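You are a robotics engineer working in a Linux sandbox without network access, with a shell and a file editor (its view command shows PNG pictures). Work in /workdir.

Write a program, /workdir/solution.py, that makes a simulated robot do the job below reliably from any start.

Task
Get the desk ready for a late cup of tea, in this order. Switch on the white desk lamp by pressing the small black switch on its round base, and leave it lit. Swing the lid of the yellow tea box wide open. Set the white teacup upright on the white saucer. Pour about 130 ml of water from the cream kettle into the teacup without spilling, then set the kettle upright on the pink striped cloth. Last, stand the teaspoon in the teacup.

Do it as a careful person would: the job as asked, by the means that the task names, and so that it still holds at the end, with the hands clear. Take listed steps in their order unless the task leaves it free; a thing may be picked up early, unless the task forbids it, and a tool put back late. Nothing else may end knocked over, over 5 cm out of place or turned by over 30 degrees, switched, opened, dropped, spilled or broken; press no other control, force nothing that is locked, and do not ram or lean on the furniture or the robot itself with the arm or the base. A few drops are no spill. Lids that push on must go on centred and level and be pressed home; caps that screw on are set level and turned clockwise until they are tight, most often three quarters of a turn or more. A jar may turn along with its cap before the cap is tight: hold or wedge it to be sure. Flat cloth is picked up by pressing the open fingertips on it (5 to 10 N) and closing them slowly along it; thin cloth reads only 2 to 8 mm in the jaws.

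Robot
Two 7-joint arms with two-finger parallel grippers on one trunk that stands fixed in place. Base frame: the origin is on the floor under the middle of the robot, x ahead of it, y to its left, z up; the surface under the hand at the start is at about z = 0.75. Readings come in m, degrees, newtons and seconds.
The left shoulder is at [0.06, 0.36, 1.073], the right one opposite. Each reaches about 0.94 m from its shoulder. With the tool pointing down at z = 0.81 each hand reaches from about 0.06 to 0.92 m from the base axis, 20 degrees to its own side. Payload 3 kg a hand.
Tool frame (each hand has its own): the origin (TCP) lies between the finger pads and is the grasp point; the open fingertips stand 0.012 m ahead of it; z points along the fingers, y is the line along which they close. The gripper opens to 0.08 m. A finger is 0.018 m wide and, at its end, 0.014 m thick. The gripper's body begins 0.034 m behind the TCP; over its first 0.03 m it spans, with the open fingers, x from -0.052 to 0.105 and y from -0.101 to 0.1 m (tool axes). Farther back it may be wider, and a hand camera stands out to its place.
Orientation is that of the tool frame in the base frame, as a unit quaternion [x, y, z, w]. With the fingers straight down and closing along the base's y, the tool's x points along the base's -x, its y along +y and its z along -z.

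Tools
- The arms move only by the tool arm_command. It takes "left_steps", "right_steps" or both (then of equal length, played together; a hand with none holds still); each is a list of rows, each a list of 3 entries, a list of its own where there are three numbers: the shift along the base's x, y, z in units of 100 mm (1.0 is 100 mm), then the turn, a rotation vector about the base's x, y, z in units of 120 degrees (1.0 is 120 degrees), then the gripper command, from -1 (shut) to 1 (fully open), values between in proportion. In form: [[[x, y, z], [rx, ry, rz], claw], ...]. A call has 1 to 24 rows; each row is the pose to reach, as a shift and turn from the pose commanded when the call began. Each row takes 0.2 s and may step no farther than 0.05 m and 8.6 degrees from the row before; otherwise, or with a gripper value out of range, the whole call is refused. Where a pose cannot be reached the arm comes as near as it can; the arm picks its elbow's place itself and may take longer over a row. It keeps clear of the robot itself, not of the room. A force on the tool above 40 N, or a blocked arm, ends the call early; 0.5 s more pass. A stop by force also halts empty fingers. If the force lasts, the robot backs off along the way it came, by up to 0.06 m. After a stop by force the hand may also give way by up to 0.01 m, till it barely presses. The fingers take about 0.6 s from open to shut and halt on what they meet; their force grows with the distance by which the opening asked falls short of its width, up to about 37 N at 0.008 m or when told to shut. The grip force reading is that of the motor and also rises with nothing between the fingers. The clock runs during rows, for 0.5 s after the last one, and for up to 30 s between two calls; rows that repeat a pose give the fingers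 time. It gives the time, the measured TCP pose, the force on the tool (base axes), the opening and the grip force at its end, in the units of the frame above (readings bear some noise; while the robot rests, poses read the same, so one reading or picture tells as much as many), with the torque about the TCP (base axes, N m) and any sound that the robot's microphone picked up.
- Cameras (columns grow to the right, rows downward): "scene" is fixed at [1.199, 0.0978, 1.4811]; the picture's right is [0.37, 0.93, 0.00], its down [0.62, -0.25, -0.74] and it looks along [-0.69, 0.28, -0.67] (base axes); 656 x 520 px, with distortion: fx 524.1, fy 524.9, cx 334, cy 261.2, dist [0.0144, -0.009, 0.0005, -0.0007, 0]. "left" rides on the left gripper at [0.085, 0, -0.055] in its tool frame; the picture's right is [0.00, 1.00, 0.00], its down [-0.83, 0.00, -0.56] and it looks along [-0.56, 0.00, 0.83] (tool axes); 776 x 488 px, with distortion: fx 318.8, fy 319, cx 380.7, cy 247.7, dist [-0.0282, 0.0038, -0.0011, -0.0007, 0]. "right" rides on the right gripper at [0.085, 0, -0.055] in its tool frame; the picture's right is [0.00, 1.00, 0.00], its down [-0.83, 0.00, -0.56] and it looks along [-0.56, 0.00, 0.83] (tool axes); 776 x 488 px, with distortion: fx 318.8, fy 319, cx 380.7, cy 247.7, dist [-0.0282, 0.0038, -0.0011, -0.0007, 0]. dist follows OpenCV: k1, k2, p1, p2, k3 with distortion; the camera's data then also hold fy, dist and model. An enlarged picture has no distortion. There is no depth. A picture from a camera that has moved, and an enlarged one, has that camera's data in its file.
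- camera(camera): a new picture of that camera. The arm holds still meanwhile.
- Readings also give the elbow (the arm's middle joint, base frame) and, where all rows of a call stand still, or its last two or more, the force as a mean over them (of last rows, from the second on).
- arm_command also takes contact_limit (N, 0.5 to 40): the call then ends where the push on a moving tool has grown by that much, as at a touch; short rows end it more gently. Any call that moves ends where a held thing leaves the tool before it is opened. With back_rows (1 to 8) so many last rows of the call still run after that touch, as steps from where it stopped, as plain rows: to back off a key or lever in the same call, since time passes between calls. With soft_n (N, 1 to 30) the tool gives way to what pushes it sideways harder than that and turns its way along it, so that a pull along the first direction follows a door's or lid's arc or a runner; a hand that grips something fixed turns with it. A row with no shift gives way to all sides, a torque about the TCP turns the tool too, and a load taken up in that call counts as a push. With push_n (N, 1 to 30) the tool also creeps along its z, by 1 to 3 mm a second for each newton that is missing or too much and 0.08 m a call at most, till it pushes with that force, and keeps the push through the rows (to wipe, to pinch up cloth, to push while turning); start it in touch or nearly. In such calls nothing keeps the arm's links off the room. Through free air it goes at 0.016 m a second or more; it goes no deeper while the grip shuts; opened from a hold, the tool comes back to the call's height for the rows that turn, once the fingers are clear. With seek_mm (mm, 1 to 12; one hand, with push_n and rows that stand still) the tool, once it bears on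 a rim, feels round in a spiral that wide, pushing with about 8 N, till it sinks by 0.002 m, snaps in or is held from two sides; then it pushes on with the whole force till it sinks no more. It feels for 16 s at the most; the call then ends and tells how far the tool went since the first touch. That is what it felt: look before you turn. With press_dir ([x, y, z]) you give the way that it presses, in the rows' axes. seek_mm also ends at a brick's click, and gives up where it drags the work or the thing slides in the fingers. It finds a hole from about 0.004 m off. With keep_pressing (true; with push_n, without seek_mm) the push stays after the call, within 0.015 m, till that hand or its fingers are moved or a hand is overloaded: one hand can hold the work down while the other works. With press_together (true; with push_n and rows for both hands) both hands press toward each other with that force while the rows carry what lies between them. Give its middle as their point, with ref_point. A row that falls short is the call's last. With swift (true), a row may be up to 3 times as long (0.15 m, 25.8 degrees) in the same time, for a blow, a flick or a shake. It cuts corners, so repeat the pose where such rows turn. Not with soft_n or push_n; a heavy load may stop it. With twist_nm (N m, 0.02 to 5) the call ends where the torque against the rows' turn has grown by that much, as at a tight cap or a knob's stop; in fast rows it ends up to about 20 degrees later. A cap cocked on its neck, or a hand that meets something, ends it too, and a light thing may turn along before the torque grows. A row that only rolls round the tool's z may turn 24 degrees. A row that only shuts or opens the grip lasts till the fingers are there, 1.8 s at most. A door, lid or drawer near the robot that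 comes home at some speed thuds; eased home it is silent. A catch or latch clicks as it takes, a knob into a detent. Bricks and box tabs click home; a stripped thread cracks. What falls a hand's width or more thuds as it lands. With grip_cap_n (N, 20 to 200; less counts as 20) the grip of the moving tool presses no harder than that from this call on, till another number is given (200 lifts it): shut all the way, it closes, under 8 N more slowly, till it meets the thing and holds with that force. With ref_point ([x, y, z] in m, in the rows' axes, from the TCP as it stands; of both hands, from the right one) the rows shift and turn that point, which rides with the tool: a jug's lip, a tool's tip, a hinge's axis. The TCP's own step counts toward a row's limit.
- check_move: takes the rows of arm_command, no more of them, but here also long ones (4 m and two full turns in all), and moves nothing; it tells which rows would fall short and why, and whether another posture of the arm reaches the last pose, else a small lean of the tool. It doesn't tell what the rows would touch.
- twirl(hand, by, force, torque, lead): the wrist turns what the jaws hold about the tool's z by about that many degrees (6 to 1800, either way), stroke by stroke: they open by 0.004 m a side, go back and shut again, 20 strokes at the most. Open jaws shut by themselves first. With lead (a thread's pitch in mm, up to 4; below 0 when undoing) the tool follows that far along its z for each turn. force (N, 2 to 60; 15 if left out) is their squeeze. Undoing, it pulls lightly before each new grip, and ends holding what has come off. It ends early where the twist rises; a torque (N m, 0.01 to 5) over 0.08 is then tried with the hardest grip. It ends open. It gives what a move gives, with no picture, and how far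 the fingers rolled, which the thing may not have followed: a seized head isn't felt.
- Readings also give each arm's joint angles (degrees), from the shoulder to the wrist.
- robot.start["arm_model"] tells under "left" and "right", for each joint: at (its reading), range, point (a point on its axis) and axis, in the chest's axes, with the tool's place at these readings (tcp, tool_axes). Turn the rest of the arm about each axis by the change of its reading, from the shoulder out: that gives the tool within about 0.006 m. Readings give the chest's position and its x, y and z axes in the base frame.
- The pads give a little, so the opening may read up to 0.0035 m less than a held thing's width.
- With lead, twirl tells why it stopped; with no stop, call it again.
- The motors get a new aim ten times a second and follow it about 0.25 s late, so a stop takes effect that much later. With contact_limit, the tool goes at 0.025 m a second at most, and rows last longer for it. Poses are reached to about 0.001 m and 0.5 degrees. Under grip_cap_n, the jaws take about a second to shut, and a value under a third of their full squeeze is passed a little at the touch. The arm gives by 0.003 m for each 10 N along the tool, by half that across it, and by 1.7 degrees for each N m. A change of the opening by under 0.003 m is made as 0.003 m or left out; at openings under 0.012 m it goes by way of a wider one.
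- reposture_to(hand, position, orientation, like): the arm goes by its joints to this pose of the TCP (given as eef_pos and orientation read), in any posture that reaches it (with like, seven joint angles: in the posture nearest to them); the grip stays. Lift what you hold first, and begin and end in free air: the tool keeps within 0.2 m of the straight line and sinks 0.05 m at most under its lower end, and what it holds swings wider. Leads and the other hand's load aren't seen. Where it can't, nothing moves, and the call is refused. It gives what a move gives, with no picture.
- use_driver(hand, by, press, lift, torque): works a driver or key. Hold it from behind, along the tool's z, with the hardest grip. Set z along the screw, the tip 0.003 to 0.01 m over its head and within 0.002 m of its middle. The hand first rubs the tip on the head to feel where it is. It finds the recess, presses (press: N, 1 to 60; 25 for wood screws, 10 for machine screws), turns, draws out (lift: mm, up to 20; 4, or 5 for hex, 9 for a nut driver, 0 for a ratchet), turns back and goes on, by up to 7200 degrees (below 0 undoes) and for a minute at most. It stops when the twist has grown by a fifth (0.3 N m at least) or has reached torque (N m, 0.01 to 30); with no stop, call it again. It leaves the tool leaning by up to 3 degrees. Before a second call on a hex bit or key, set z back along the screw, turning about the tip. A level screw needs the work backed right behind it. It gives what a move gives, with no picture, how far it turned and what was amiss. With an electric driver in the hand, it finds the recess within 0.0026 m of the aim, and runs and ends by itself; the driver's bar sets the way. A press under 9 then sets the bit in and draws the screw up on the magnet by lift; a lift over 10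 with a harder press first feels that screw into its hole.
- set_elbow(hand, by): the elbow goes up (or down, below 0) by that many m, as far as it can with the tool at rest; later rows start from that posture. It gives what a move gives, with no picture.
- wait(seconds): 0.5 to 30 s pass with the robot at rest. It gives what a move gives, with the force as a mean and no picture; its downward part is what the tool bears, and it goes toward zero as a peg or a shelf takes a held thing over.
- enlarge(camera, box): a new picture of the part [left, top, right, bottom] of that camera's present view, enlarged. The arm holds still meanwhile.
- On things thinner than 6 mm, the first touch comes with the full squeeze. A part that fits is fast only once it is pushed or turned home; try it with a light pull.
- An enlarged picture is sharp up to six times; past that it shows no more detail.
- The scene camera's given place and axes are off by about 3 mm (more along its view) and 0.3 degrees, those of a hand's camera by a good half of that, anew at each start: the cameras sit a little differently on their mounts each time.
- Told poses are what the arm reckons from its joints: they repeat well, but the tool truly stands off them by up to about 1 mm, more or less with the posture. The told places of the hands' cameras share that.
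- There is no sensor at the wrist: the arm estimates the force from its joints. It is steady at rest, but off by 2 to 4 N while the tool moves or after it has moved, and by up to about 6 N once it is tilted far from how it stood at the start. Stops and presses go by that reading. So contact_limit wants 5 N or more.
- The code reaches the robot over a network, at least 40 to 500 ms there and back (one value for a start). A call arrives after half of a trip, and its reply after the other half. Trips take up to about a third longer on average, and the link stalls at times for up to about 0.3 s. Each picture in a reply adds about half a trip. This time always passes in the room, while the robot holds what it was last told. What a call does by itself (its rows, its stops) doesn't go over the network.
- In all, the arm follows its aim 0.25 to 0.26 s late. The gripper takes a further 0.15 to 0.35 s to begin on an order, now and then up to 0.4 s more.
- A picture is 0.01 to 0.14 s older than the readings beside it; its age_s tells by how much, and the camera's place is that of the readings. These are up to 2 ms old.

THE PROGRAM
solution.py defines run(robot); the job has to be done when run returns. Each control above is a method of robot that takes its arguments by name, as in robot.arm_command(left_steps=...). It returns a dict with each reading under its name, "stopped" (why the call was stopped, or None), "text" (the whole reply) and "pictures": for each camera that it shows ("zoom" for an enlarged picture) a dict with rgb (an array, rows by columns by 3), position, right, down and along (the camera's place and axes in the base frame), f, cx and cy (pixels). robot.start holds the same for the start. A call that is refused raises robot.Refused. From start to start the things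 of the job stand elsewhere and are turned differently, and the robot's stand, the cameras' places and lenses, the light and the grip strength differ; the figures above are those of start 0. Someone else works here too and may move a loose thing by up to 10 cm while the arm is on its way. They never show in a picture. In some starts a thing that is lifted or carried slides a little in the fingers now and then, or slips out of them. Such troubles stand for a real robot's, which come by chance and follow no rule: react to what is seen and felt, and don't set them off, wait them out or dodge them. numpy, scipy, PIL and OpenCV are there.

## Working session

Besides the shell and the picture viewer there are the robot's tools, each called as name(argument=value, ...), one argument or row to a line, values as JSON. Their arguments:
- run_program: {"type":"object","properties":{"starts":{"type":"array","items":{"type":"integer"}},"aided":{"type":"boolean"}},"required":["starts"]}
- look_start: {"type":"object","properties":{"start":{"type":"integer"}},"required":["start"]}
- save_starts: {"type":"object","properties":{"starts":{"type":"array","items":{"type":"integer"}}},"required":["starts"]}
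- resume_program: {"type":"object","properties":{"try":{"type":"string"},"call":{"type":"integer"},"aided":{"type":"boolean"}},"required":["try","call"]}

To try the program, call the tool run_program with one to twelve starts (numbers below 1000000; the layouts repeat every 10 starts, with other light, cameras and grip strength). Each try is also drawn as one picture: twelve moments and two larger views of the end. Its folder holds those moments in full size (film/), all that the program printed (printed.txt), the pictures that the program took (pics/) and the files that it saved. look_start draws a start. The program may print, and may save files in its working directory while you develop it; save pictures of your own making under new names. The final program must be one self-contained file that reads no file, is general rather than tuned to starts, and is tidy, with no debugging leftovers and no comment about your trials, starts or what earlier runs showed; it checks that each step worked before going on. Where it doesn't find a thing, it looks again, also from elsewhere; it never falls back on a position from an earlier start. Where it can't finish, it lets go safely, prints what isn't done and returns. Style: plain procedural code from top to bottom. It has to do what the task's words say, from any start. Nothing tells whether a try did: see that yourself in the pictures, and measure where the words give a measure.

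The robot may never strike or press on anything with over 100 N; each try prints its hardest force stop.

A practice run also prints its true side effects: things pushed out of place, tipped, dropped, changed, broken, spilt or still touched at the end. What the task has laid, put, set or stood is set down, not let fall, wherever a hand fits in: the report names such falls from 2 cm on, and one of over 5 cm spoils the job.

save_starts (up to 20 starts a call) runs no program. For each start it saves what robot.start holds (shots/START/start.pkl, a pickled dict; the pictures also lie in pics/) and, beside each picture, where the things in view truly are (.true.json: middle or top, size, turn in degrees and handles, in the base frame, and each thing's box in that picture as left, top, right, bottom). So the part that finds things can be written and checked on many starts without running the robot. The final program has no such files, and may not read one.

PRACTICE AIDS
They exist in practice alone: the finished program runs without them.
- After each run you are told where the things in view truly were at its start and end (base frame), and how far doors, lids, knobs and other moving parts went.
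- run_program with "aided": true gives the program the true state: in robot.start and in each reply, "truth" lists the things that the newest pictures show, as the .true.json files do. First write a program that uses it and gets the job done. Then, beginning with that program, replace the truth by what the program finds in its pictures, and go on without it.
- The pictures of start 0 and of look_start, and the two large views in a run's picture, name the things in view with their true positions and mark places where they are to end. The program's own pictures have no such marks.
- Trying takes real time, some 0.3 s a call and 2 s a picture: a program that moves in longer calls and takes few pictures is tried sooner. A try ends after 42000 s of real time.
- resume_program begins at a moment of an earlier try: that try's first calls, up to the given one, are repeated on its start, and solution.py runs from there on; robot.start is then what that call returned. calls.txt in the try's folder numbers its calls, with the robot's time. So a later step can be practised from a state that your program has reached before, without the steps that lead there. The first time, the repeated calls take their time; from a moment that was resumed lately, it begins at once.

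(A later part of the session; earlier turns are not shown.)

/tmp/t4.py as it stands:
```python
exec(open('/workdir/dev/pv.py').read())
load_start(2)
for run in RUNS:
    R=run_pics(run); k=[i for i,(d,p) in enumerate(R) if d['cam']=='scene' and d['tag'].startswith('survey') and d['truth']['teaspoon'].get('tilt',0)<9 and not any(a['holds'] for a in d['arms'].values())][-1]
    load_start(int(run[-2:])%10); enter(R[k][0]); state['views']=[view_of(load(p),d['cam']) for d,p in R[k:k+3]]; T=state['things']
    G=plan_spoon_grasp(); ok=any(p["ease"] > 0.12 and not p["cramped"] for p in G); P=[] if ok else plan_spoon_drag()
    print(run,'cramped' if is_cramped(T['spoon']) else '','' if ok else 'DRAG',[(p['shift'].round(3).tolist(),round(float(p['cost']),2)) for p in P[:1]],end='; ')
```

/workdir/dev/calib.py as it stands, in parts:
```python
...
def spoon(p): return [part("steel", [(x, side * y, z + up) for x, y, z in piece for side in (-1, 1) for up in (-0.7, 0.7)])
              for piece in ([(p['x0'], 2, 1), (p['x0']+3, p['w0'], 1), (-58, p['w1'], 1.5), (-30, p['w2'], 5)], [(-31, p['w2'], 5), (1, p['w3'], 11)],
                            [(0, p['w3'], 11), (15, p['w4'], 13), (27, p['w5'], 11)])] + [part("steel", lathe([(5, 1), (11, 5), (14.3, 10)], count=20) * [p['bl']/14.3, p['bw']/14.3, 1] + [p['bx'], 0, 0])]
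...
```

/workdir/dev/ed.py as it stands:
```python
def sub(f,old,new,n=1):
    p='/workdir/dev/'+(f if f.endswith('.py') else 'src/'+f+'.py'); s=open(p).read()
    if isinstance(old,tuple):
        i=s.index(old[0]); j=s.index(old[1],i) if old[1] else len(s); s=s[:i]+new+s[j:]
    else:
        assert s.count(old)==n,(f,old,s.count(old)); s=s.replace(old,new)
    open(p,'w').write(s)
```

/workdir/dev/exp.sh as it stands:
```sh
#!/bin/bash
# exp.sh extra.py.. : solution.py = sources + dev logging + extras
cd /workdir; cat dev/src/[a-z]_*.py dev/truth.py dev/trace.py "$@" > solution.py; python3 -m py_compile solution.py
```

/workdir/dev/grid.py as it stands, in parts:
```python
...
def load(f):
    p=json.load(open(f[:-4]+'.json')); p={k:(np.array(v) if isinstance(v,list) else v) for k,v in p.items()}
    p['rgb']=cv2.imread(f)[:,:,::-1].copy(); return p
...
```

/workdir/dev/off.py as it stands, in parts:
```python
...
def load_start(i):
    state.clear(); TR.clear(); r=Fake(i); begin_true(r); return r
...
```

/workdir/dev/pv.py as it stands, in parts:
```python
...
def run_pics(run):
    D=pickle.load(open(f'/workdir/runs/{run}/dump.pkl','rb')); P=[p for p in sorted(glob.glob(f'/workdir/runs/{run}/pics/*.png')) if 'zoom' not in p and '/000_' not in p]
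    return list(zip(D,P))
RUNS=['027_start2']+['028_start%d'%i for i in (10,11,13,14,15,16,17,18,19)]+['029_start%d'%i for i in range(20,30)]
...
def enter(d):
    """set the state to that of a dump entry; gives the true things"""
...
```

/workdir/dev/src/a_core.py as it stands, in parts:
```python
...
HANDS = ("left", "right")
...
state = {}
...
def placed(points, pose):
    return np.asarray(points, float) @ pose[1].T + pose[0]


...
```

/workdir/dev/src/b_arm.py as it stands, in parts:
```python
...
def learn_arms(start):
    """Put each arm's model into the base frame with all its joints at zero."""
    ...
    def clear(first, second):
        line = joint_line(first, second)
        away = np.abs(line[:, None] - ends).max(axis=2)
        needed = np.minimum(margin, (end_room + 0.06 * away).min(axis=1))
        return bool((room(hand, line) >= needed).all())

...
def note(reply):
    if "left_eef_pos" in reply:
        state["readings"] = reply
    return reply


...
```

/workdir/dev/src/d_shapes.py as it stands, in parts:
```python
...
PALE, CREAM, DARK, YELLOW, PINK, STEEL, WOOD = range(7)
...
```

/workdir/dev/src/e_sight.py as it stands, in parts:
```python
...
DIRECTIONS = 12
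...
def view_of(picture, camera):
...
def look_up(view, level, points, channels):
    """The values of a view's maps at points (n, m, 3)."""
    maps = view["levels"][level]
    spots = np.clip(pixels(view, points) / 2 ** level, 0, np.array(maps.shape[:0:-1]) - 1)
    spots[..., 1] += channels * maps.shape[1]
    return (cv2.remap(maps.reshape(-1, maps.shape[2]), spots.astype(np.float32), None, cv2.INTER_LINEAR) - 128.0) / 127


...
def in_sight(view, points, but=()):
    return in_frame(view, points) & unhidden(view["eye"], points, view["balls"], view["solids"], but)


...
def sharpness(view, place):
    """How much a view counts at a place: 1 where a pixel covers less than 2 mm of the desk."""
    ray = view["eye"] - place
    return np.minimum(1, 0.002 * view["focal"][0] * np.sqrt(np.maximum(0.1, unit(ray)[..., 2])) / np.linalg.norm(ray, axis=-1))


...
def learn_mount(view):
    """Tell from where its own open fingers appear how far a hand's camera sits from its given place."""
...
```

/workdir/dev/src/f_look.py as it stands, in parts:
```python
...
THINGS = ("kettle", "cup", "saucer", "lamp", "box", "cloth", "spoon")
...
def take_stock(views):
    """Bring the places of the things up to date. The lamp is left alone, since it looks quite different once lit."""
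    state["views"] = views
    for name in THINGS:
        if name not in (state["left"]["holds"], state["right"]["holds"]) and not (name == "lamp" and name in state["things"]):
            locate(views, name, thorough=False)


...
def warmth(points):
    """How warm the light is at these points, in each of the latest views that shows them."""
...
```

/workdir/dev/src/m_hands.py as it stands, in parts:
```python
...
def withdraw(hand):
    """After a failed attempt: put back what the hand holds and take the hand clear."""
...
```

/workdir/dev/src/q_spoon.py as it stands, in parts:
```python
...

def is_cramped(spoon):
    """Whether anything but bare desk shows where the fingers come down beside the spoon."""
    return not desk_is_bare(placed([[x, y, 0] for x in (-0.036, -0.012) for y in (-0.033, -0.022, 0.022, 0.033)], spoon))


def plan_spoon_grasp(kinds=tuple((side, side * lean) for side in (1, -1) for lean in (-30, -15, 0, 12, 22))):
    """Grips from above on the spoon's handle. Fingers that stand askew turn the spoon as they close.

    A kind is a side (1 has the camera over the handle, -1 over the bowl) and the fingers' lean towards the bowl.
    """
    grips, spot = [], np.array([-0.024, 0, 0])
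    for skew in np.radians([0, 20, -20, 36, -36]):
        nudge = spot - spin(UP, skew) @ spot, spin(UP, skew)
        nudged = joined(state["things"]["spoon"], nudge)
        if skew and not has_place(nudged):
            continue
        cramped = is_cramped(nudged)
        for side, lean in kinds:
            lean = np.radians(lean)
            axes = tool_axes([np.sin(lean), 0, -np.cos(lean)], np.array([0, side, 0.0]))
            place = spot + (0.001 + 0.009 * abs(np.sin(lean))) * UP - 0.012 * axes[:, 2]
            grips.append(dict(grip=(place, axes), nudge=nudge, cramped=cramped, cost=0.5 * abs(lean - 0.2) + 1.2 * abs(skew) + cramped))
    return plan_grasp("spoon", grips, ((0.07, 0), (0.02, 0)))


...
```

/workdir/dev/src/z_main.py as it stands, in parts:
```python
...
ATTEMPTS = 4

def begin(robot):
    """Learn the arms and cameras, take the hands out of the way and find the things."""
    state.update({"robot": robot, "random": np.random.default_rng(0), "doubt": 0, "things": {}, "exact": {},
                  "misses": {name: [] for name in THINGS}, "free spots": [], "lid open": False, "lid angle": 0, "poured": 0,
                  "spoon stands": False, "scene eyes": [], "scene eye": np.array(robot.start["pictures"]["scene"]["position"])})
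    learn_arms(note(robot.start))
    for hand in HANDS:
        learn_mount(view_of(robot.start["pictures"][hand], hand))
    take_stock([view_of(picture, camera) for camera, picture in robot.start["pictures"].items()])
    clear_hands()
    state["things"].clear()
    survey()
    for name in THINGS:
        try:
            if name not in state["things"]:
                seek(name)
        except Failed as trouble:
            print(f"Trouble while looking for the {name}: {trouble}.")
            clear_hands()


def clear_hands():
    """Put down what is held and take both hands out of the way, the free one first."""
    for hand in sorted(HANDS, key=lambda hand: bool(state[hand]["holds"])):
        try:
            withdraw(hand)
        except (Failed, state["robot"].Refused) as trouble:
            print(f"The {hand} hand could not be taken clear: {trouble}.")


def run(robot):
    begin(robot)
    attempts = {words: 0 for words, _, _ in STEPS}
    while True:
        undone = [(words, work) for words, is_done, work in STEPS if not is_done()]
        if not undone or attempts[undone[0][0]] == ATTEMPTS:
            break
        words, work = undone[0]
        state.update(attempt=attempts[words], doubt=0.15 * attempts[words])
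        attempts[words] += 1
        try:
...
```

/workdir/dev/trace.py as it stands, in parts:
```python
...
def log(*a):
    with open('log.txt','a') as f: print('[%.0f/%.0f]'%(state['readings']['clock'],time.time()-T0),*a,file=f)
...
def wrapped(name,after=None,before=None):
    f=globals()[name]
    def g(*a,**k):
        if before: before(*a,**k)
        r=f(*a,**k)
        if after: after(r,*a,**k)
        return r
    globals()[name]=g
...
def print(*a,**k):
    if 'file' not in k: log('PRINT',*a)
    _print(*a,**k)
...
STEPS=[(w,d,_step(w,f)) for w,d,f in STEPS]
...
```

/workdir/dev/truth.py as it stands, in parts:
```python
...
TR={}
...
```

View /workdir/view/a.png

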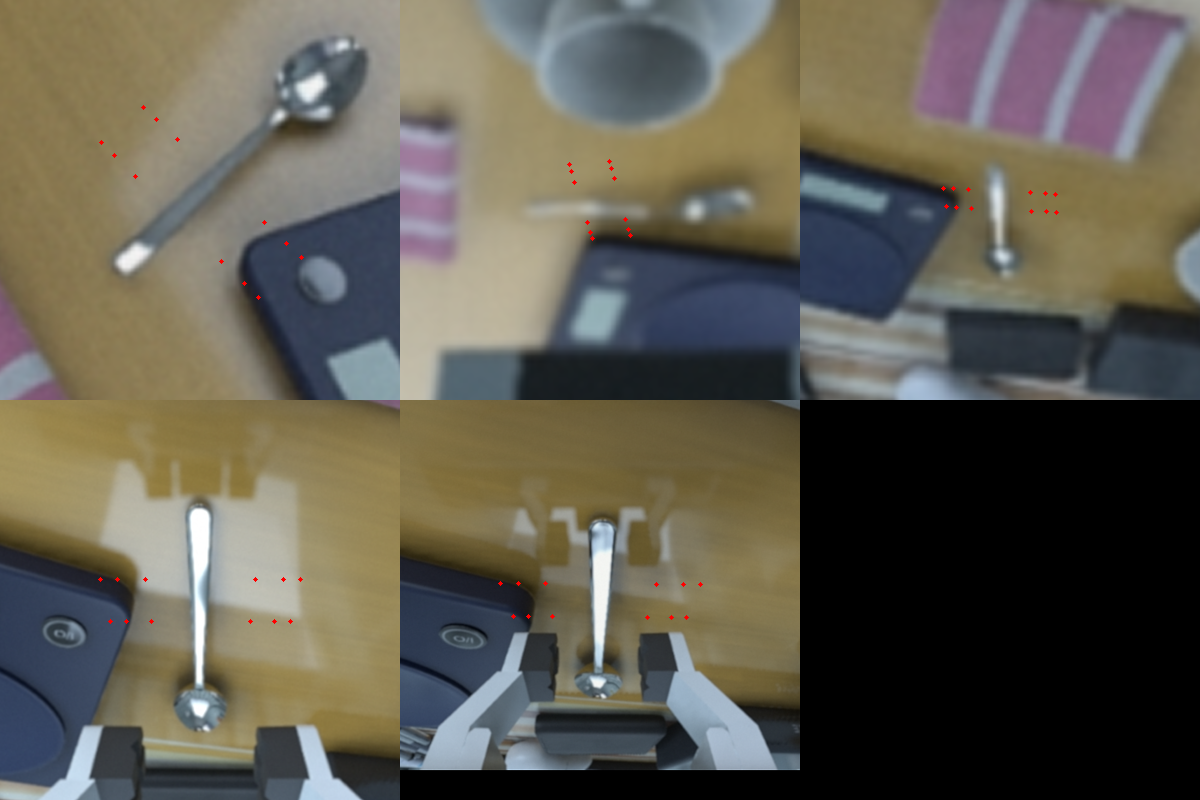

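```bash
cd /workdir && cat > /tmp/t6.py <<'E'
exec(open('/workdir/dev/pv.py').read())
load_start(2)
for run in RUNS:
    R=run_pics(run); ks=[i for i,(d,p) in enumerate(R) if d['cam']=='scene' and d['tag'].startswith('survey') and d['truth']['teaspoon'].get('tilt',0)<9 and not any(a['holds'] for a in d['arms'].values())]
    if not ks: continue
    k=ks[-1]
    enter(R[k][0]); state['views']=[view_of(load(p),d['cam']) for d,p in R[k:k+3]]; T=state['things']
    pts=placed([[x, y, 0] for x in (-0.036, -0.012) for y in (-0.036, -0.024, 0.024, 0.036)], T['spoon'])
    S=np.array([in_sight(v,pts)*sharpness(v,pts)**2 for v in state['views']]); W=np.array([look_up(v,1,pts[None],DIRECTIONS+WOOD)[0] for v in state['views']])
    print(run,'max %.2f  wmean %.2f  min %.2f'%((W*(S>0)).max(0).min(),((W*S).sum(0)/(S.sum(0)+1e-6)).min(),np.where(S>0,W,1).min()),flush=True)
E
RUNS='0[34][0239]' timeout 550 python3 /tmp/t6.py 2>&1 | tail -40
```

```text
030_start30 max 0.97  wmean 0.65  min 0.58
030_start31 max 1.00  wmean 0.73  min 0.27
030_start32 max 0.99  wmean 0.84  min 0.46
030_start33 max 1.00  wmean 0.99  min 0.84
030_start34 max 0.99  wmean 0.65  min 0.21
030_start35 max 0.90  wmean 0.89  min 0.69
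030_start37 max 0.94  wmean 0.69  min 0.20
030_start38 max 0.73  wmean 0.11  min 0.03
030_start39 max 0.71  wmean 0.71  min 0.54
032_start40 max 0.98  wmean 0.95  min 0.74
032_start41 max 1.00  wmean 0.97  min 0.63
032_start42 max 0.77  wmean 0.53  min 0.44
032_start43 max 0.61  wmean 0.61  min 0.61
032_start44 max 0.90  wmean 0.67  min 0.13
032_start45 max 0.98  wmean 0.95  min 0.83
032_start46 max 1.00  wmean 0.98  min 0.80
032_start47 max 0.81  wmean 0.31  min 0.21
032_start48 max 0.44  wmean 0.34  min 0.13
032_start49 max 0.00  wmean 0.00  min 0.19
039_start50 max 0.95  wmean 0.93  min 0.85
039_start51 max 1.00  wmean 0.96  min 0.61
039_start52 max 0.98  wmean 0.71  min 0.19
039_start53 max 0.99  wmean 0.97  min 0.69
039_start54 max 0.99  wmean 0.70  min 0.20
039_start55 max 0.99  wmean 0.96  min 0.82
039_start56 max 0.99  wmean 0.97  min 0.78
039_start57 max 0.97  wmean 0.66  min 0.19
039_start58 max 0.69  wmean 0.40  min 0.13
039_start59 max 0.99  wmean 0.90  min 0.14
040_start56 max 0.98  wmean 0.73  min 0.27
042_start60 max 0.91  wmean 0.39  min 0.21
042_start62 max 0.98  wmean 0.61  min 0.20
042_start67 max 0.91  wmean 0.56  min 0.19
042_start69 max 0.98  wmean 0.72  min 0.16
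043_start60 max 0.61  wmean 0.16  min 0.05
043_start62 max 0.62  wmean 0.51  min 0.40
043_start69 max 1.00  wmean 0.69  min 0.22
```

```bash
cd /workdir && sed -i "s|    print(run,'max.*|    H=warmth(pts); print(run,'min %.2f  wmean %.2f'%(np.nanmin(H),((np.nan_to_num(H)*S).sum(0)/(S.sum(0)+1e-6)).min()),np.nanmin(H,axis=1).round(2),flush=True)|" /tmp/t6.py && RUNS='0[34][0239]' timeout 550 python3 -W ignore /tmp/t6.py 2>&1 | tail -40
```

```text
030_start30 min 0.19  wmean 0.42 [0.38 0.19  nan]
030_start31 min 0.14  wmean 0.45 [0.63 0.29 0.14]
030_start32 min 0.12  wmean 0.43 [0.5  0.12 0.28]
030_start33 min 0.43  wmean 0.57 [0.58 0.43  nan]
030_start34 min 0.05  wmean 0.31 [0.51 0.09 0.05]
030_start35 min 0.36  wmean 0.48 [0.5  0.36  nan]
030_start37 min 0.01  wmean 0.33 [0.48 0.42 0.01]
030_start38 min -0.50  wmean -0.28 [-0.5   0.42 -0.04]
030_start39 min 0.22  wmean 0.36 [0.36 0.22  nan]
032_start40 min 0.40  wmean 0.57 [0.57 0.4  0.46]
032_start41 min 0.32  wmean 0.57 [0.57 0.32  nan]
032_start42 min 0.20  wmean 0.25 [0.2  0.35  nan]
032_start43 min 0.31  wmean 0.31 [0.35 0.31  nan]
032_start44 min -0.14  wmean 0.26 [ 0.36  0.12 -0.14]
032_start45 min 0.40  wmean 0.50 [0.52 0.4   nan]
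032_start46 min 0.41  wmean 0.64 [0.66 0.41  nan]
032_start47 min 0.14  wmean 0.17 [0.16 0.32 0.14]
032_start48 min -0.05  wmean 0.13 [ 0.25  0.12 -0.05]
032_start49 min -0.05  wmean -0.05 [ 0.11 -0.05   nan]
039_start50 min 0.43  wmean 0.49 [0.43 0.5   nan]
039_start51 min 0.27  wmean 0.59 [0.61 0.27  nan]
039_start52 min 0.01  wmean 0.38 [0.53 0.01 0.03]
039_start53 min 0.35  wmean 0.52 [0.53 0.35  nan]
039_start54 min 0.02  wmean 0.37 [0.56 0.28 0.02]
039_start55 min 0.43  wmean 0.55 [0.55 0.43  nan]
039_start56 min 0.40  wmean 0.54 [0.55 0.4   nan]
039_start57 min 0.01  wmean 0.34 [0.5  0.41 0.01]
039_start58 min -0.06  wmean 0.12 [ 0.19 -0.01 -0.06]
039_start59 min -0.12  wmean 0.53 [ 0.61 -0.12   nan]
040_start56 min 0.07  wmean 0.36 [0.53 0.27 0.07]
042_start60 min 0.05  wmean 0.15 [0.05 0.2  0.35]
042_start62 min 0.03  wmean 0.25 [0.42 0.14 0.03]
042_start67 min 0.02  wmean 0.31 [0.36 0.35 0.02]
042_start69 min -0.10  wmean 0.38 [ 0.52 -0.1   0.02]
043_start60 min -0.38  wmean -0.21 [-0.38  0.24  0.02]
043_start62 min -0.03  wmean 0.09 [ 0.01 -0.03  0.22]
043_start69 min 0.01  wmean 0.35 [0.57 0.36 0.01]
```

```bash
cd /workdir && cat dev/ed.py && cat dev/src/a_core.py dev/src/b_arm.py
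```

```text
def sub(f,old,new,n=1):
    p='/workdir/dev/'+(f if f.endswith('.py') else 'src/'+f+'.py'); s=open(p).read()
    if isinstance(old,tuple):
        i=s.index(old[0]); j=s.index(old[1],i) if old[1] else len(s); s=s[:i]+new+s[j:]
    else:
        assert s.count(old)==n,(f,old,s.count(old)); s=s.replace(old,new)
    open(p,'w').write(s)
"""Get the desk ready for tea: lamp, tea box, cup, pour, kettle, spoon."""
from itertools import product

import cv2
import numpy as np
from scipy.spatial import ConvexHull
from scipy.spatial.transform import Rotation

HANDS = ("left", "right")
UP = np.array([0.0, 0.0, 1.0])
DESK = 0.75

# What the program knows as it runs: the robot, its last readings, the things found.
state = {}


class Failed(Exception):
    """An attempt at a step did not work."""


# ---------------------------------------------------------------- geometry

def unit(v):
    v = np.asarray(v, float)
    return v / np.linalg.norm(v, axis=-1, keepdims=True)


def heading(angle):
    return np.array([np.cos(angle), np.sin(angle), 0.0])


def bearing(v):
    return float(np.arctan2(v[1], v[0]))


def wrap(angle):
    return (angle + np.pi) % (2 * np.pi) - np.pi


def spin(axis, angle):
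    return Rotation.from_rotvec(unit(axis) * angle).as_matrix()


def turn_between(first, second):
    return Rotation.from_matrix(second @ np.swapaxes(first, -1, -2)).as_rotvec()


def tool_axes(fingers, closing):
    """The tool's orientation with its z along fingers and its y nearest to closing."""
    z = unit(fingers)
    y = unit(closing - z * (closing @ z))
    return np.column_stack([np.cross(y, z), y, z])


def between(first, second, step=0.02, angle=np.radians(5)):
    """Poses on the straight way from the first pose to the second, the first left out."""
    shift, turn = second[0] - first[0], turn_between(first[1], second[1])
    count = max(1, int(np.ceil(max(np.linalg.norm(shift) / step, np.linalg.norm(turn) / angle))))
    parts = np.arange(1, count + 1) / count
    turns = Rotation.from_rotvec(parts[:, None] * turn).as_matrix()
    return [(first[0] + shift * part, rot @ first[1]) for part, rot in zip(parts, turns)]


def through(poses, step=0.02, angle=np.radians(5)):
    return [pose for a, b in zip(poses, poses[1:]) for pose in between(a, b, step, angle)]


def ring(radius, height, count, centre=(0.0, 0.0)):
    angles = np.arange(count) * 2 * np.pi / count
    return np.column_stack([centre[0] + radius * np.cos(angles), centre[1] + radius * np.sin(angles),
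                            np.full(count, height)])


# A pose is a place and a matrix of axes.
UNMOVED = np.zeros(3), np.eye(3)


def standing(place, yaw, height=0.0):
    return np.array([place[0], place[1], DESK + height]), spin(UP, yaw)


def yaw_of(pose):
    """Where the pose's x points, seen from above, however far it is tipped about its y."""
    return bearing(np.cross(pose[1][:, 1], UP))


def placed(points, pose):
    return np.asarray(points, float) @ pose[1].T + pose[0]


def joined(outer, inner):
    return placed(inner[0], outer), outer[1] @ inner[1]


def inverse(pose):
    return -pose[1].T @ pose[0], pose[1].T


def raised(pose, height):
    return pose[0] + height * UP, pose[1]


def backed(pose, distance):
    return pose[0] - distance * pose[1][:, 2], pose[1]


def tipped(point, place, yaw, tilt):
    """The pose of a thing that has this point of its own at place, and its x end up by tilt."""
    axes = spin(UP, yaw) @ spin([0, 1, 0], -tilt)
    return place - axes @ point, axes


def near(first, second, distance, angle):
    return np.linalg.norm(first[0] - second[0]) < distance and np.linalg.norm(turn_between(first[1], second[1])) < angle

# ---------------------------------------------------------------- the arms' kinematics and bulk

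# Balls that wrap the right arm with all joints at zero: link, place from the shoulder, radius.
# The left arm is its mirror image.
SHOULDER_BALLS = [
    [0, -0.03, 0, -0.28, 0.115], [0, 0, 0, -0.2, 0.07], [1, 0, 0, -0.12, 0.065], [1, 0, -0.07, 0, 0.065],
    [1, 0, -0.03, -0.03, 0.065], [2, 0, 0.07, 0, 0.065], [2, 0, 0.03, 0.05, 0.062], [2, 0, 0, 0.12, 0.062],
    [2, 0, 0, 0.18, 0.062]]
ELBOW_BALLS = [
    [3, 0, 0, 0.24, 0.062], [3, 0.04, 0.03, 0.28, 0.062], [3, 0.0825, 0.06, 0.316, 0.06], [3, 0.0825, 0.02, 0.316, 0.06],
    [4, 0.0825, -0.02, 0.316, 0.06], [4, 0.0825, -0.06, 0.316, 0.06], [4, 0.04, -0.03, 0.35, 0.062], [4, 0, 0, 0.4, 0.062],
    [5, 0, 0, 0.46, 0.062], [5, 0, 0.03, 0.51, 0.055], [5, 0, 0.07, 0.56, 0.04]]
WRIST_BALLS = [
    [5, 0, 0.09, 0.61, 0.036], [5, 0, 0.09, 0.655, 0.04], [5, 0, 0.075, 0.7, 0.058], [5, 0, 0.03, 0.7, 0.055],
    [6, 0, -0.005, 0.7, 0.055], [6, -0.045, 0, 0.69, 0.05], [6, -0.088, 0, 0.66, 0.053],
    [6, -0.088, 0, 0.71, 0.052], [7, -0.088, 0, 0.765, 0.052]]
ARM_BALLS = np.array(SHOULDER_BALLS + ELBOW_BALLS + WRIST_BALLS)
# Balls that wrap a hand, in the tool frame.
HAND_BALLS = np.array(
    [[0, y, -0.072, 0.034] for y in np.linspace(-0.075, 0.075, 6)]
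    + [[0, y, -0.047, 0.017] for y in np.linspace(-0.087, 0.087, 8)]
    + [[0, y, -0.128, 0.037] for y in (-0.062, 0.062)]
    + [[-0.038, y, z, 0.019] for y in (-0.009, 0.009) for z in (-0.052, -0.075)]
    + [[0.092, 0, -0.064, 0.025], [0.055, 0, -0.08, 0.016]])
JOINT_MARGIN = np.radians(7)


def learn_arms(start):
    """Put each arm's model into the base frame with all its joints at zero."""
    chest, axes = np.array(start["chest position"]), np.array(start["chest axes"]).T
    for hand in HANDS:
        model = start["arm_model"][hand]
        rot, shift, points, lines = axes, chest, [], []
        for point, axis, at in zip(np.array(model["point"]), unit(model["axis"]), model["at"]):
            points.append(rot @ point + shift)
            lines.append(rot @ axis)
            back = spin(axis, -np.radians(at))
            rot, shift = rot @ back, shift + rot @ (point - back @ point)
        left, _, right = np.linalg.svd(rot @ np.array(model["tool_axes"]).T)
        cross = np.array([np.cross(np.eye(3), line) for line in lines])
        state[hand] = {"points": np.array(points), "axes": np.array(lines), "cross": cross,
                       "tcp": rot @ model["tcp"] + shift, "tool": left @ right,
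                       "limits": np.radians(model["range"]).T, "mount": np.zeros(3),
                       "opening": 0.08, "holds": None, "load": np.zeros((0, 4))}


def link_frames(hand, joints):
    """For postures (n, 7): how each link is turned (n, 8, 3, 3) and shifted (n, 8, 3)."""
    arm = state[hand]
    sin, cos = np.sin(joints)[..., None, None], np.cos(joints)[..., None, None]
    own = np.eye(3) + sin * arm["cross"] + (1 - cos) * (arm["cross"] @ arm["cross"])
    offset = arm["points"] - (own @ arm["points"][..., None])[..., 0]
    rots, shifts = np.empty((len(joints), 8, 3, 3)), np.zeros((len(joints), 8, 3))
    rots[:, 0] = np.eye(3)
    for i in range(7):
        rots[:, i + 1] = rots[:, i] @ own[:, i]
        shifts[:, i + 1] = shifts[:, i] + (rots[:, i] @ offset[:, i, :, None])[..., 0]
    return rots, shifts


def tool_pose(hand, joints):
    rots, shifts = link_frames(hand, joints[None])
    return rots[0, 7] @ state[hand]["tcp"] + shifts[0, 7], rots[0, 7] @ state[hand]["tool"]


def step_towards(hand, joints, places, axes, most=0.35):
    """One least-norm step of each posture towards its pose; also gives how far off it was."""
    arm = state[hand]
    rots, shifts = link_frames(hand, joints)
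    tcp, tool = rots[:, 7] @ arm["tcp"] + shifts[:, 7], rots[:, 7] @ arm["tool"]
    lines = (rots[:, :7] @ arm["axes"][..., None])[..., 0]
    points = (rots[:, :7] @ arm["points"][..., None])[..., 0] + shifts[:, :7]
    effect = np.concatenate([np.cross(lines, tcp[:, None] - points), 0.3 * lines], axis=2)
    error = np.concatenate([places - tcp, 0.3 * turn_between(tool, axes)], axis=1)
    normal = np.swapaxes(effect, 1, 2) @ effect + 1e-4 * np.eye(6)
    step = (effect @ np.linalg.solve(normal, error[..., None]))[..., 0]
    step /= np.maximum(1, np.abs(step).max(axis=1, keepdims=True) / most)
    return joints + step, np.linalg.norm(error, axis=1)


def limit_room(hand, joints):
    low, high = state[hand]["limits"]
    return np.minimum(joints - low, high - joints).min(axis=-1)


def postures(hand, poses, seeds=40):
    """Postures that reach these poses, and for each the number of its pose."""
    low, high = state[hand]["limits"]
    which = np.repeat(np.arange(len(poses)), seeds)
    places, axes = (np.array([pose[i] for pose in poses])[which] for i in (0, 1))
    joints = state["random"].uniform(0.8 * low + 0.2 * high, 0.2 * low + 0.8 * high, (len(which), 7))
    joints[::seeds] = posture(hand)
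    for _ in range(36):
        joints, error = step_towards(hand, joints, places, axes)
        joints = np.clip(joints, low + JOINT_MARGIN, high - JOINT_MARGIN)
    good = error < 5e-4
    return joints[good], which[good]


def follow(hand, joints, ways):
    """The postures (n, m, 7) that the arm takes along n ways of poses, and which ways it can go."""
    places, axes = (np.array([[pose[i] for pose in way] for way in ways]) for i in (0, 1))
    track, able = [joints], np.ones(len(joints), bool)
    for k in range(places.shape[1] - 1):
        shift, turn = places[:, k + 1] - places[:, k], turn_between(axes[:, k], axes[:, k + 1])
        count = int(max(np.linalg.norm(shift, axis=1).max() / 0.025, np.linalg.norm(turn, axis=1).max() / 0.12)) + 1
        for part in np.arange(1, count + 1) / count:
            alive = np.flatnonzero(able)
            if len(alive) == 0:
                break
            aim = (places[alive, k] + part * shift[alive],
                   Rotation.from_rotvec(part * turn[alive]).as_matrix() @ axes[alive, k])
            reached = joints[alive]
            for _ in range(3):
                reached, error = step_towards(hand, reached, *aim)
            able[alive] = ((error < 1e-3) & (np.abs(reached - joints[alive]).max(axis=1) < 0.4)
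                           & (limit_room(hand, reached) > 0.5 * JOINT_MARGIN))
            joints = joints.copy()
            joints[alive] = reached
            track.append(joints)
    return np.stack(track, axis=1), able


def tool_balls(opening):
    fingers = [[0, side * (opening / 2 + out), z, r] for side in (-1, 1)
               for out, z, r in ((0.007, 0.002, 0.011), (0.017, -0.02, 0.013))]
    return np.vstack([HAND_BALLS, fingers])


def arm_balls(hand, joints, opening=None, load=None):
    """Centres (n, m, 3) and radii of the balls round the arm, its hand and what that holds."""
    arm = state[hand]
    own = tool_balls(arm["opening"] if opening is None else opening)
    load = arm["load"] if load is None else load
    own = np.concatenate([np.broadcast_to(part, (len(joints), *part.shape[-2:])) for part in (own, load)], axis=1)
    rots, shifts = link_frames(hand, joints)
    link = ARM_BALLS[:, 0].astype(int)
    at_zero = ARM_BALLS[:, 1:4] * [1, -1 if hand == "left" else 1, 1] + arm["points"][0]
    centres = (rots[:, link] @ at_zero[..., None])[..., 0] + shifts[:, link]
    on_tool = (own[..., :3] @ arm["tool"].T + arm["tcp"]) @ np.swapaxes(rots[:, 7], 1, 2) + shifts[:, 7, None]
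    return np.concatenate([centres, on_tool], axis=1), np.r_[ARM_BALLS[:, 4], own[0, :, 3]]


def cylinder_gap(points, foot, top, radius):
    length = np.linalg.norm(top - foot)
    offset = points - foot
    along = offset @ ((top - foot) / length)
    aside = np.sqrt(np.maximum(np.einsum("...i,...i", offset, offset) - along ** 2, 0)) - radius
    beyond = np.maximum(-along, along - length)
    return np.hypot(np.maximum(aside, 0), np.maximum(beyond, 0)) + np.minimum(np.maximum(aside, beyond), 0)


def ball_gap(first, first_radii, second, second_radii):
    squares = ((first ** 2).sum(-1)[..., None] + (second ** 2).sum(-1)[..., None, :]
               - 2 * first @ np.swapaxes(second, -1, -2))
    return (np.sqrt(np.maximum(squares, 0)) - first_radii[:, None] - second_radii).min(axis=(-1, -2))


def room(hand, joints, touching=(), gone=(), floor=0.04, opening=None, load=None):
    """The least gap, for each posture, between the arm and the things, the desk and the robot.

    Fingers and load may touch the things named in touching, and the hand may come close to them;
    those in gone are not there. Hand and load keep floor over the desk; with None only the
    hand's body has to stay off it.
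    """
    shape = joints.shape[:-1]
    joints = joints.reshape(-1, 7)
    if len(joints) > 600:
        own_loads = load is not None and load.ndim == 3
        return np.concatenate([
            room(hand, joints[i:i + 600], touching, gone, floor, opening, load[i:i + 600] if own_loads else load)
            for i in range(0, len(joints), 600)]).reshape(shape)
    centres, radii = arm_balls(hand, joints, opening, load)
    elbow, wrist, palm, fingers = np.cumsum([len(part) for part in (SHOULDER_BALLS, ELBOW_BALLS, WRIST_BALLS, HAND_BALLS)])
    height = centres[..., 2] - radii - DESK
    theirs, their_radii = arm_balls(other_hand(hand), posture(other_hand(hand))[None])
    gaps = [height[:, elbow:palm].min(axis=1) - 0.03, height[:, palm:fingers].min(axis=1) + 0.005,
            0.95 - (np.abs(centres[..., 1]) + radii).max(axis=1),
            ball_gap(centres[:, wrist:], radii[wrist:], centres[:, :elbow], radii[:elbow]) - 0.035,
            ball_gap(centres[:, palm:], radii[palm:], centres[:, elbow:wrist], radii[elbow:wrist]) + 0.01,
            ball_gap(centres[:, elbow:], radii[elbow:], theirs[:, :elbow], their_radii[:elbow]) - 0.005,
            ball_gap(centres[:, elbow:], radii[elbow:], theirs[:, elbow:], their_radii[elbow:]) - 0.02]
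    if floor is not None:
        gaps.append(height[:, palm:].min(axis=1) - floor + 0.015)
    least, most = centres.min(axis=0) - radii[:, None] - 0.05, centres.max(axis=0) + radii[:, None] + 0.05
    for name, cylinders in obstacles().items():
        for foot, top, radius in () if name in gone else cylinders:
            close = (most > np.minimum(foot, top) - radius) & (least < np.maximum(foot, top) + radius)
            close = np.flatnonzero(close.all(axis=1))
            close = close[(close >= elbow) & ((close < fingers) | (name not in touching))]
            if len(close):
                gap = cylinder_gap(centres[:, close], foot, top, radius) - radii[close]
                gaps.append(np.where((close >= palm) & (name in touching), 3 * gap + 0.012, gap).min(axis=1))
    return np.min(gaps, axis=0).reshape(shape)


def other_hand(hand):
    return HANDS[1 - HANDS.index(hand)]


def joint_line(first, second):
    count = max(2, int(np.ceil(np.abs(second - first).max() / np.radians(2.5))) + 1)
    return np.linspace(first, second, count)


def find_route(hand, goal, margin=0.03):
    """Postures from the present one to the goal, with clear straight joint moves between them."""
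    begin = posture(hand)
    ends = np.array([begin, goal])
    end_room = np.minimum(room(hand, ends) - 0.002, margin)

    def clear(first, second):
        line = joint_line(first, second)
        away = np.abs(line[:, None] - ends).max(axis=2)
        needed = np.minimum(margin, (end_room + 0.06 * away).min(axis=1))
        return bool((room(hand, line) >= needed).all())

    route = [begin, goal] if clear(begin, goal) else None
    low, high = state[hand]["limits"]
    trees = [[(begin, None)], [(goal, None)]]
    for attempt in range(3000):
        if route:
            break
        tree, other_tree = trees[attempt % 2], trees[1 - attempt % 2]
        aim = state["random"].uniform(low + JOINT_MARGIN, high - JOINT_MARGIN)
        if attempt % 4 < 2:
            aim = 0.6 * (begin + state["random"].uniform() * (goal - begin)) + 0.4 * aim
        parent = min(tree, key=lambda node: np.abs(node[0] - aim).sum())
        aim = parent[0] + (aim - parent[0]) * min(1, state["random"].uniform(0.2, 1) / np.abs(aim - parent[0]).max())
        if not clear(parent[0], aim):
            continue
        tree.append((aim, parent))
        partner = min(other_tree, key=lambda node: np.abs(node[0] - aim).sum())
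        if clear(aim, partner[0]):
            route = branch(tree[-1])[::-1] + branch(partner)
            route = route[::-1] if attempt % 2 else route
    if not route:
        return None
    for _ in range(4):
        route = route[:1] + [q for a, b in zip(route, route[1:]) for q in ((a + b) / 2, b)]
        short, i = route[:1], 0
        while i < len(route) - 1:
            i = next((j for j in range(len(route) - 1, i + 1, -1) if clear(route[i], route[j])), i + 1)
            short.append(route[i])
        route = short[::-1]
    return route


def branch(node):
    chain = []
    while node:
        chain.append(node[0])
        node = node[1]
    return chain


# ---------------------------------------------------------------- planning

# A plan is a dict: the hand, its first and its latest posture, its latest pose, its legs by
# name, the ease of its tightest spot (1 is ample, 0 is touching) and its cost.

def worth(plan):
    return plan["ease"] - plan["cost"]


def ease_of(hand, track, gap):
    """How far a run of postures keeps from things, from joint limits and from a stretched arm."""
    limits = limit_room(hand, track).min(axis=-1) / np.radians(22)
    stretch = (track[..., 3].min(axis=-1) - np.radians(30)) / np.radians(25)
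    return np.minimum(np.minimum(limits, stretch), np.minimum(gap / 0.025, 1))


def best_plans(plans, count):
    """The best plans of each hand, leaving out those that are all but the same as a better one."""
    kept = {hand: {} for hand in HANDS}
    for plan in sorted(plans, key=worth, reverse=True):
        if len(kept[plan["hand"]]) < count:
            kept[plan["hand"]].setdefault(tuple(np.round(np.r_[plan["first"], plan["joints"]] / 0.35)), plan)
    return sorted([plan for hand in HANDS for plan in kept[hand].values()], key=worth, reverse=True)


def open_plans(choices, hands=HANDS, count=120, seeds=16, **checks):
    """Plans that begin at one of the choices: dicts with a pose, a cost and what else is to be kept."""
    plans = []
    for hand in hands:
        joints, which = postures(hand, [choice["pose"] for choice in choices], seeds)
        if len(joints) == 0:
            continue
        ease = ease_of(hand, joints[:, None], room(hand, joints, **checks))
        far = 0.015 * np.abs(joints - posture(hand)).sum(axis=1) + 0.15 * np.maximum(0, np.abs(joints[:, 1]) - 1)
        far += state["doubt"] * state["random"].uniform(size=len(choices))[which]
        plans += [dict(choices[i], hand=hand, first=q, joints=q, ease=e, cost=choices[i].get("cost", 0) + c)
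                  for q, i, e, c in zip(joints, which, ease, far) if e > 0]
    return best_plans(plans, count)


def plan_from_here(hand, **kept):
    return [dict(kept, hand=hand, first=posture(hand), joints=posture(hand), pose=pose_of(hand), ease=1.0, cost=0.0)]


def extend(plans, leg, options, count=30, **checks):
    """Add a leg to the plans. options(plan) lists dicts with a way of poses, a cost and what is to be kept."""
    longer = []
    for hand in HANDS:
        pairs = [(plan, option) for plan in plans if plan["hand"] == hand for option in options(plan)]
        if not pairs:
            continue
        track, able = follow(hand, np.array([plan["joints"] for plan, _ in pairs]),
                             [[plan["pose"], *option["way"]] for plan, option in pairs])
        if not able.any():
            continue
        pairs, track = [pair for pair, good in zip(pairs, able) if good], track[able]
        settings = dict(checks)
        if callable(settings.get("load")):
            settings["load"] = np.repeat([checks["load"](plan) for plan, _ in pairs], track.shape[1], axis=0)
        gap = room(hand, track, **settings)
        # A tight spot at the very beginning is not this leg's fault.
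        left_behind = np.clip(np.abs(track - track[:, :1]).sum(axis=2) / 0.5, 0, 1)
        gap += np.maximum(0.02 - gap[:, :1], 0) * (1 - left_behind)
        ease = ease_of(hand, track[:, 1:], gap.min(axis=1))
        effort = 0.01 * np.abs(np.diff(track, axis=1)).sum(axis=(1, 2))
        longer += [{**plan, **option, leg: option["way"], "pose": option["way"][-1], "joints": run[-1],
                    "ease": min(plan["ease"], e), "cost": plan["cost"] + option.get("cost", 0) + c}
                   for (plan, option), run, e, c in zip(pairs, track, ease, effort) if e > 0]
    return best_plans(longer, count)


# ---------------------------------------------------------------- moving

def note(reply):
    if "left_eef_pos" in reply:
        state["readings"] = reply
    return reply


def reading(hand, name):
    return np.array(state["readings"][hand + "_" + name], float)


def posture(hand):
    return np.radians(reading(hand, "joint angles"))


def pose_of(hand):
    return reading(hand, "eef_pos"), Rotation.from_quat(reading(hand, "orientation")).as_matrix()


def play(hand, poses, **options):
    """Take the tool through these poses, one row each. Gives the reason if it was stopped."""
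    claw = float(np.clip(state[hand]["opening"] / 0.04 - 1, -1, 1))
    for first in range(0, len(poses), 24):
        place, axes = pose_of(hand)
        if not near((place, axes), poses[first], 0.048, 0.147):
            return "out of reach"
        rows = [[(10 * (p - place)).tolist(), (np.degrees(turn_between(axes, r)) / 120).tolist(), claw]
                for p, r in poses[first:first + 24]]
        stopped = note(state["robot"].arm_command(**{hand + "_steps": rows}, **options))["stopped"]
        if stopped:
            return stopped
    return None


def glide(hand, *poses, step=0.02, angle=np.radians(5), rest=1, **options):
    """Go straight from pose to pose. Gives the reason if it was stopped."""
    way = through([pose_of(hand), *poses], step, angle)
    return play(hand, way + way[-1:] * rest, **options)


def move(hand, *poses, **options):
    """Like glide, for a way that has to be free."""
    stopped = glide(hand, *poses, **options)
    if stopped or not near(pose_of(hand), poses[-1], 0.012, 0.09):
        raise Failed(f"the {hand} hand did not get where it should ({stopped or 'out of reach'})")


def set_jaws(hand, opening, rows=4, **options):
    state[hand]["opening"] = opening
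    play(hand, [pose_of(hand)] * rows, **options)
    return float(reading(hand, "width"))


def swing(hand, goal, depth=0):
    """One straight joint move, halved where the robot finds it too wide."""
    place, axes = tool_pose(hand, goal)
    try:
        reply = note(state["robot"].reposture_to(hand=hand, position=place.tolist(), like=np.degrees(goal).tolist(),
                                                 orientation=Rotation.from_matrix(axes).as_quat().tolist()))
    except state["robot"].Refused as refusal:
        if depth == 3:
            raise Failed(f"the {hand} arm could not change its posture ({refusal})")
        swing(hand, (posture(hand) + goal) / 2, depth + 1)
        swing(hand, goal, depth + 1)
        return
    if reply["stopped"]:
        raise Failed(f"the {hand} arm was stopped on its way ({reply['stopped']})")


def travel(hand, goal):
    """Take the arm through free air to a posture."""
    route = find_route(hand, goal) or find_route(hand, goal, 0.012)
    if not route:
        raise Failed(f"no free way for the {hand} arm")
    for first, second in zip(route, route[1:]):
        pieces = int(np.ceil(np.abs(second - first).max() / np.radians(70)))
        for joints in np.linspace(first, second, pieces + 1)[1:]:
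            swing(hand, joints)
```

```bash
cd /workdir && python3 - <<'E'
exec(open('dev/ed.py').read())
sub('q_spoon',('def is_cramped','def plan_spoon_grasp'),'''def is_cramped(spoon):
    """Whether something bluer than the desk's wood shows where the fingers come down beside the spoon."""
    points = placed([[x, y, 0] for x in (-0.036, -0.012) for y in (-0.036, -0.024, 0.024, 0.036)], spoon)
    weights = [sharpness(view, points) ** 2 for view in state["views"]]
    return bool((np.nansum(warmth(points) * weights, axis=0) < 0).any())


''')
sub('z_main',('def begin(robot)',None),'''def begin(robot):
    """Learn the arms and cameras, and get a first idea of where the things stand."""
    state.update({"robot": robot, "random": np.random.default_rng(0), "doubt": 0, "things": {}, "exact": {},
                  "misses": {name: [] for name in THINGS}, "free spots": [], "lid open": False, "lid angle": 0, "poured": 0,
                  "spoon stands": False, "scene eyes": [], "scene eye": np.array(robot.start["pictures"]["scene"]["position"])})
    learn_arms(note(robot.start))
    for hand in HANDS:
        learn_mount(view_of(robot.start["pictures"][hand], hand))
    take_stock([view_of(picture, camera) for camera, picture in robot.start["pictures"].items()])


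def clear_hands():
    """Put down what is held and take both hands out of the way, the free one first."""
    for hand in sorted(HANDS, key=lambda hand: bool(state[hand]["holds"])):
        try:
            withdraw(hand)
        except Exception as trouble:
            print(f"The {hand} hand could not be taken clear: {trouble}.")


def try_to(words, work, *arguments):
    """Do a piece of work. Whatever goes wrong, say so and leave the hands empty and clear."""
    try:
        work(*arguments)
    except Exception as trouble:
        print(f"Trouble while trying to {words}: {trouble}.")
        clear_hands()


def run(robot):
    begin(robot)
    clear_hands()
    state["things"].clear()
    try_to("look round", survey)
    for name in THINGS:
        if name not in state["things"]:
            try_to(f"find the {name}", seek, name)
    attempts = {words: 0 for words, _, _ in STEPS}
    while True:
        undone = [(words, work) for words, is_done, work in STEPS if not is_done()]
        if not undone or attempts[undone[0][0]] == ATTEMPTS:
            break
        words, work = undone[0]
        state.update(attempt=attempts[words], doubt=0.15 * attempts[words])
        attempts[words] += 1
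        try_to(words, work)
        try_to("look round", survey)
    if undone:
        print("Not done: " + "; ".join(words for words, _ in undone) + ".")
    else:
        print(f"The desk is ready; the cup holds about {state['poured']:.0f} ml.")
''')
E
cat dev/weigh.py /tmp/w.py; RUNS='04[3]' python3 -W ignore /tmp/t4.py
```

```text
def read_scale(tag):
    c=(np.array(TR['scale power key']['centre'])+TR['scale tare key']['centre'])/2
    note(state['robot'].wait(seconds=2))
    for cam in ('scene','right'):
        v=look(cam)
        try: state['robot'].enlarge(camera=cam,box=box_round(v,c+ring(0.06,0,8)))
        except Exception as e: log('no zoom',e)
    log('SCALE',tag,len(DUMP))
def weigh_cup(back):
    key=np.array(TR['scale power key']['centre']); mid=(key+TR['scale tare key']['centre'])/2; c=np.array(TR['desk scale']['centre'])
    pan=c+0.022*unit((c-mid)*[1,1,0]); hand='right'
    def power():
        ch=[dict(pose=(key+0.09*UP,a),aim=(key-a@[0,0,0.012],a)) for a in [tool_axes(-UP,heading(t)) for t in np.radians(range(0,360,30))]]
        p=extend(open_plans(ch,hands=(hand,),opening=0),'p',lambda p:[dict(way=[p['aim']])],floor=None,opening=0)[0]
        set_jaws(hand,0); travel(hand,p['first']); move(hand,raised(p['aim'],0.012)); glide(hand,raised(p['aim'],-0.012),step=0.0015,contact_limit=9); move(hand,raised(p['aim'],0.09)); go_home(hand)
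    if not state.get('on'): power(); state['on']=True
    read_scale('bare'); saucer=state['things']['saucer']
    def shift(goal,z):
        state['things']['saucer']=standing(goal,0); state['things']['cup']=true_things()['cup']; lift=state['things']['cup'][0][2]-DESK
        plan=best(plan_cup_way(plan_cup_grasp()),'x'); h=plan['hand']; set_jaws(h,0.03); travel(h,plan['first']); move(h,plan['aim'],step=0.008); set_jaws(h,0)
        g=plan['grip']; state[h].update(holds='cup',grip=g,load=load_of('cup',g),trail=[])
        S=[raised(s,0.025) for s in plan['over stops']]; carry(h,*S,step=0.008,angle=0.04); carry(h,standing(goal,yaw_of(S[-1]),z+0.012),step=0.004); lower(h,standing(goal,yaw_of(S[-1]),z)); let_go(h); go_home(h)
        state['things']['saucer']=saucer; look('scene'); state['things']['cup']=true_things()['cup']
    shift(pan,0.018); read_scale('cup')
    c=true_things()['cup']; box=box_round(look('scene'),placed(np.vstack([ring(0.06,h,12) for h in (0,0.08)]),c)); log('LEVEL on scale',[round(watch_cup('scene',box,c)[1]) for _ in range(2)])
_run2=run
def run(robot):
    if not WEIGH(robot): return _run2(robot)
    if EMPTY:
        begin(robot); weigh_cup(False); return
    STEPS.pop(); _run2(robot); weigh_cup(False)
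EMPTY=True
WEIGH=lambda r: True
043_start60 cramped DRAG [([-0.006, -0.034, 0.0], 0.08)]; 043_start62   []; 043_start69   []; 
```

```bash
cd /workdir && cat > /tmp/w.py <<'E'
EMPTY=False
def _cupat(r,xy):
    t=[x for x in r.start['truth'] if x['name']=='teacup']; return bool(t) and np.hypot(*(np.array(t[0]['centre'][:2])-xy))<0.004
WEIGH=lambda r: _cupat(r,(0.516,-0.038)) or _cupat(r,(0.452,-0.094))
_run3=run
def run(robot):
    t=[x for x in robot.start['truth'] if x['name']=='teaspoon']
    if t and np.hypot(t[0]['centre'][0]-0.778,t[0]['centre'][1]-0.176)<0.004:
        del STEPS[3:5]; del STEPS[:2]
        g=globals()['plan_spoon_grasp']; FIRST=[1]; pd=globals()['plan_spoon_drag']; F2=[1]
        def psg(*a):
            if FIRST and not a: FIRST.pop(); return []
            return g(*a)
        globals()['plan_spoon_grasp']=psg
        ic=globals()['is_cramped']
        def psd():
            if F2:
                F2.pop(); globals()['is_cramped']=lambda s: False
                try: return pd()
                finally: globals()['is_cramped']=ic
            return pd()
        globals()['plan_spoon_drag']=psd
    _run3(robot)
wrapped('drag_spoon',lambda r,p: log('  dragged',p[0]['shift'].round(3),TR['teaspoon']['centre']),before=lambda p: log('  drag from',TR['teaspoon']['centre'],TR['teaspoon']['yaw']))
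E
cat dev/truth.py | head -30; bash dev/exp.sh dev/weigh.py /tmp/w.py && echo ok; python3 - <<'E'
import pickle
s=pickle.load(open('/workdir/shots/0/start.pkl','rb')); print([k for k in s])
E
```

```text
# ---- dev only
import time
TR={}
_note=note
def note(reply):
    for t in reply.get('truth',[]) or []: TR[t['name']]=t
    return _note(reply)
def true_things(T=None):
    T=T or TR; out={}
    def f(n,name,off):
        if n in T:
            a=np.radians(T[n]['yaw']); out[name]=standing((np.array(T[n]['centre'])-off*heading(a))[:2],a,T[n]['foot_top_z'][0]-DESK)
    f('kettle','kettle',0.031); f('teacup','cup',0.013); f('saucer','saucer',0); f('teaspoon','spoon',0)
    if 'dish cloth' in T:
        c=np.array(T['dish cloth']['corners']); out['cloth']=standing(c.mean(axis=0)[:2],bearing(c[1]-c[0]))
    l=T.get('tea box lid')
    if l:
        fr=-unit(np.cross(l['axis'],UP)); a=bearing(fr); out['box']=standing((np.array(l['pivot'])+0.030*fr)[:2],a)
        if 'tea box' in T:
            b=np.radians(T['tea box']['yaw']); a=b+np.round((a-b)/(np.pi/2))*np.pi/2
            out['box']=standing(np.array(T['tea box']['centre'][:2]),a)
    if 'desk lamp switch' in T and l:
        if 'lampyaw' not in state: state['lampyaw']=np.round(a/(np.pi/4))*(np.pi/4)-np.radians(55)
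        ya=state['lampyaw']; sw=np.array(T['desk lamp switch']['centre'])
        out['lamp']=standing((sw-0.055*heading(ya+np.radians(58)))[:2],ya)
    return out
def begin_true(robot):
    state.update({'robot':robot,'random':np.random.default_rng(0),'things':{},'lid open':False,'free spots':[],'poured':0,'doubt':0,'attempt':0,'scene eyes':[],'exact':{},'misses':{n:[] for n in THINGS},'views':[]}); note(robot.start)
ok
['stopped', 'text', 'clock', 'left_eef_pos', 'left_orientation', 'left_force', 'left_torque', 'left_width', 'left_grasp_force', 'left_joint angles', 'left_elbow', 'right_eef_pos', 'right_orientation', 'right_force', 'right_torque', 'right_width', 'right_grasp_force', 'right_joint angles', 'right_elbow', 'chest position', 'chest axes', 'pictures', 'arm_model']
```

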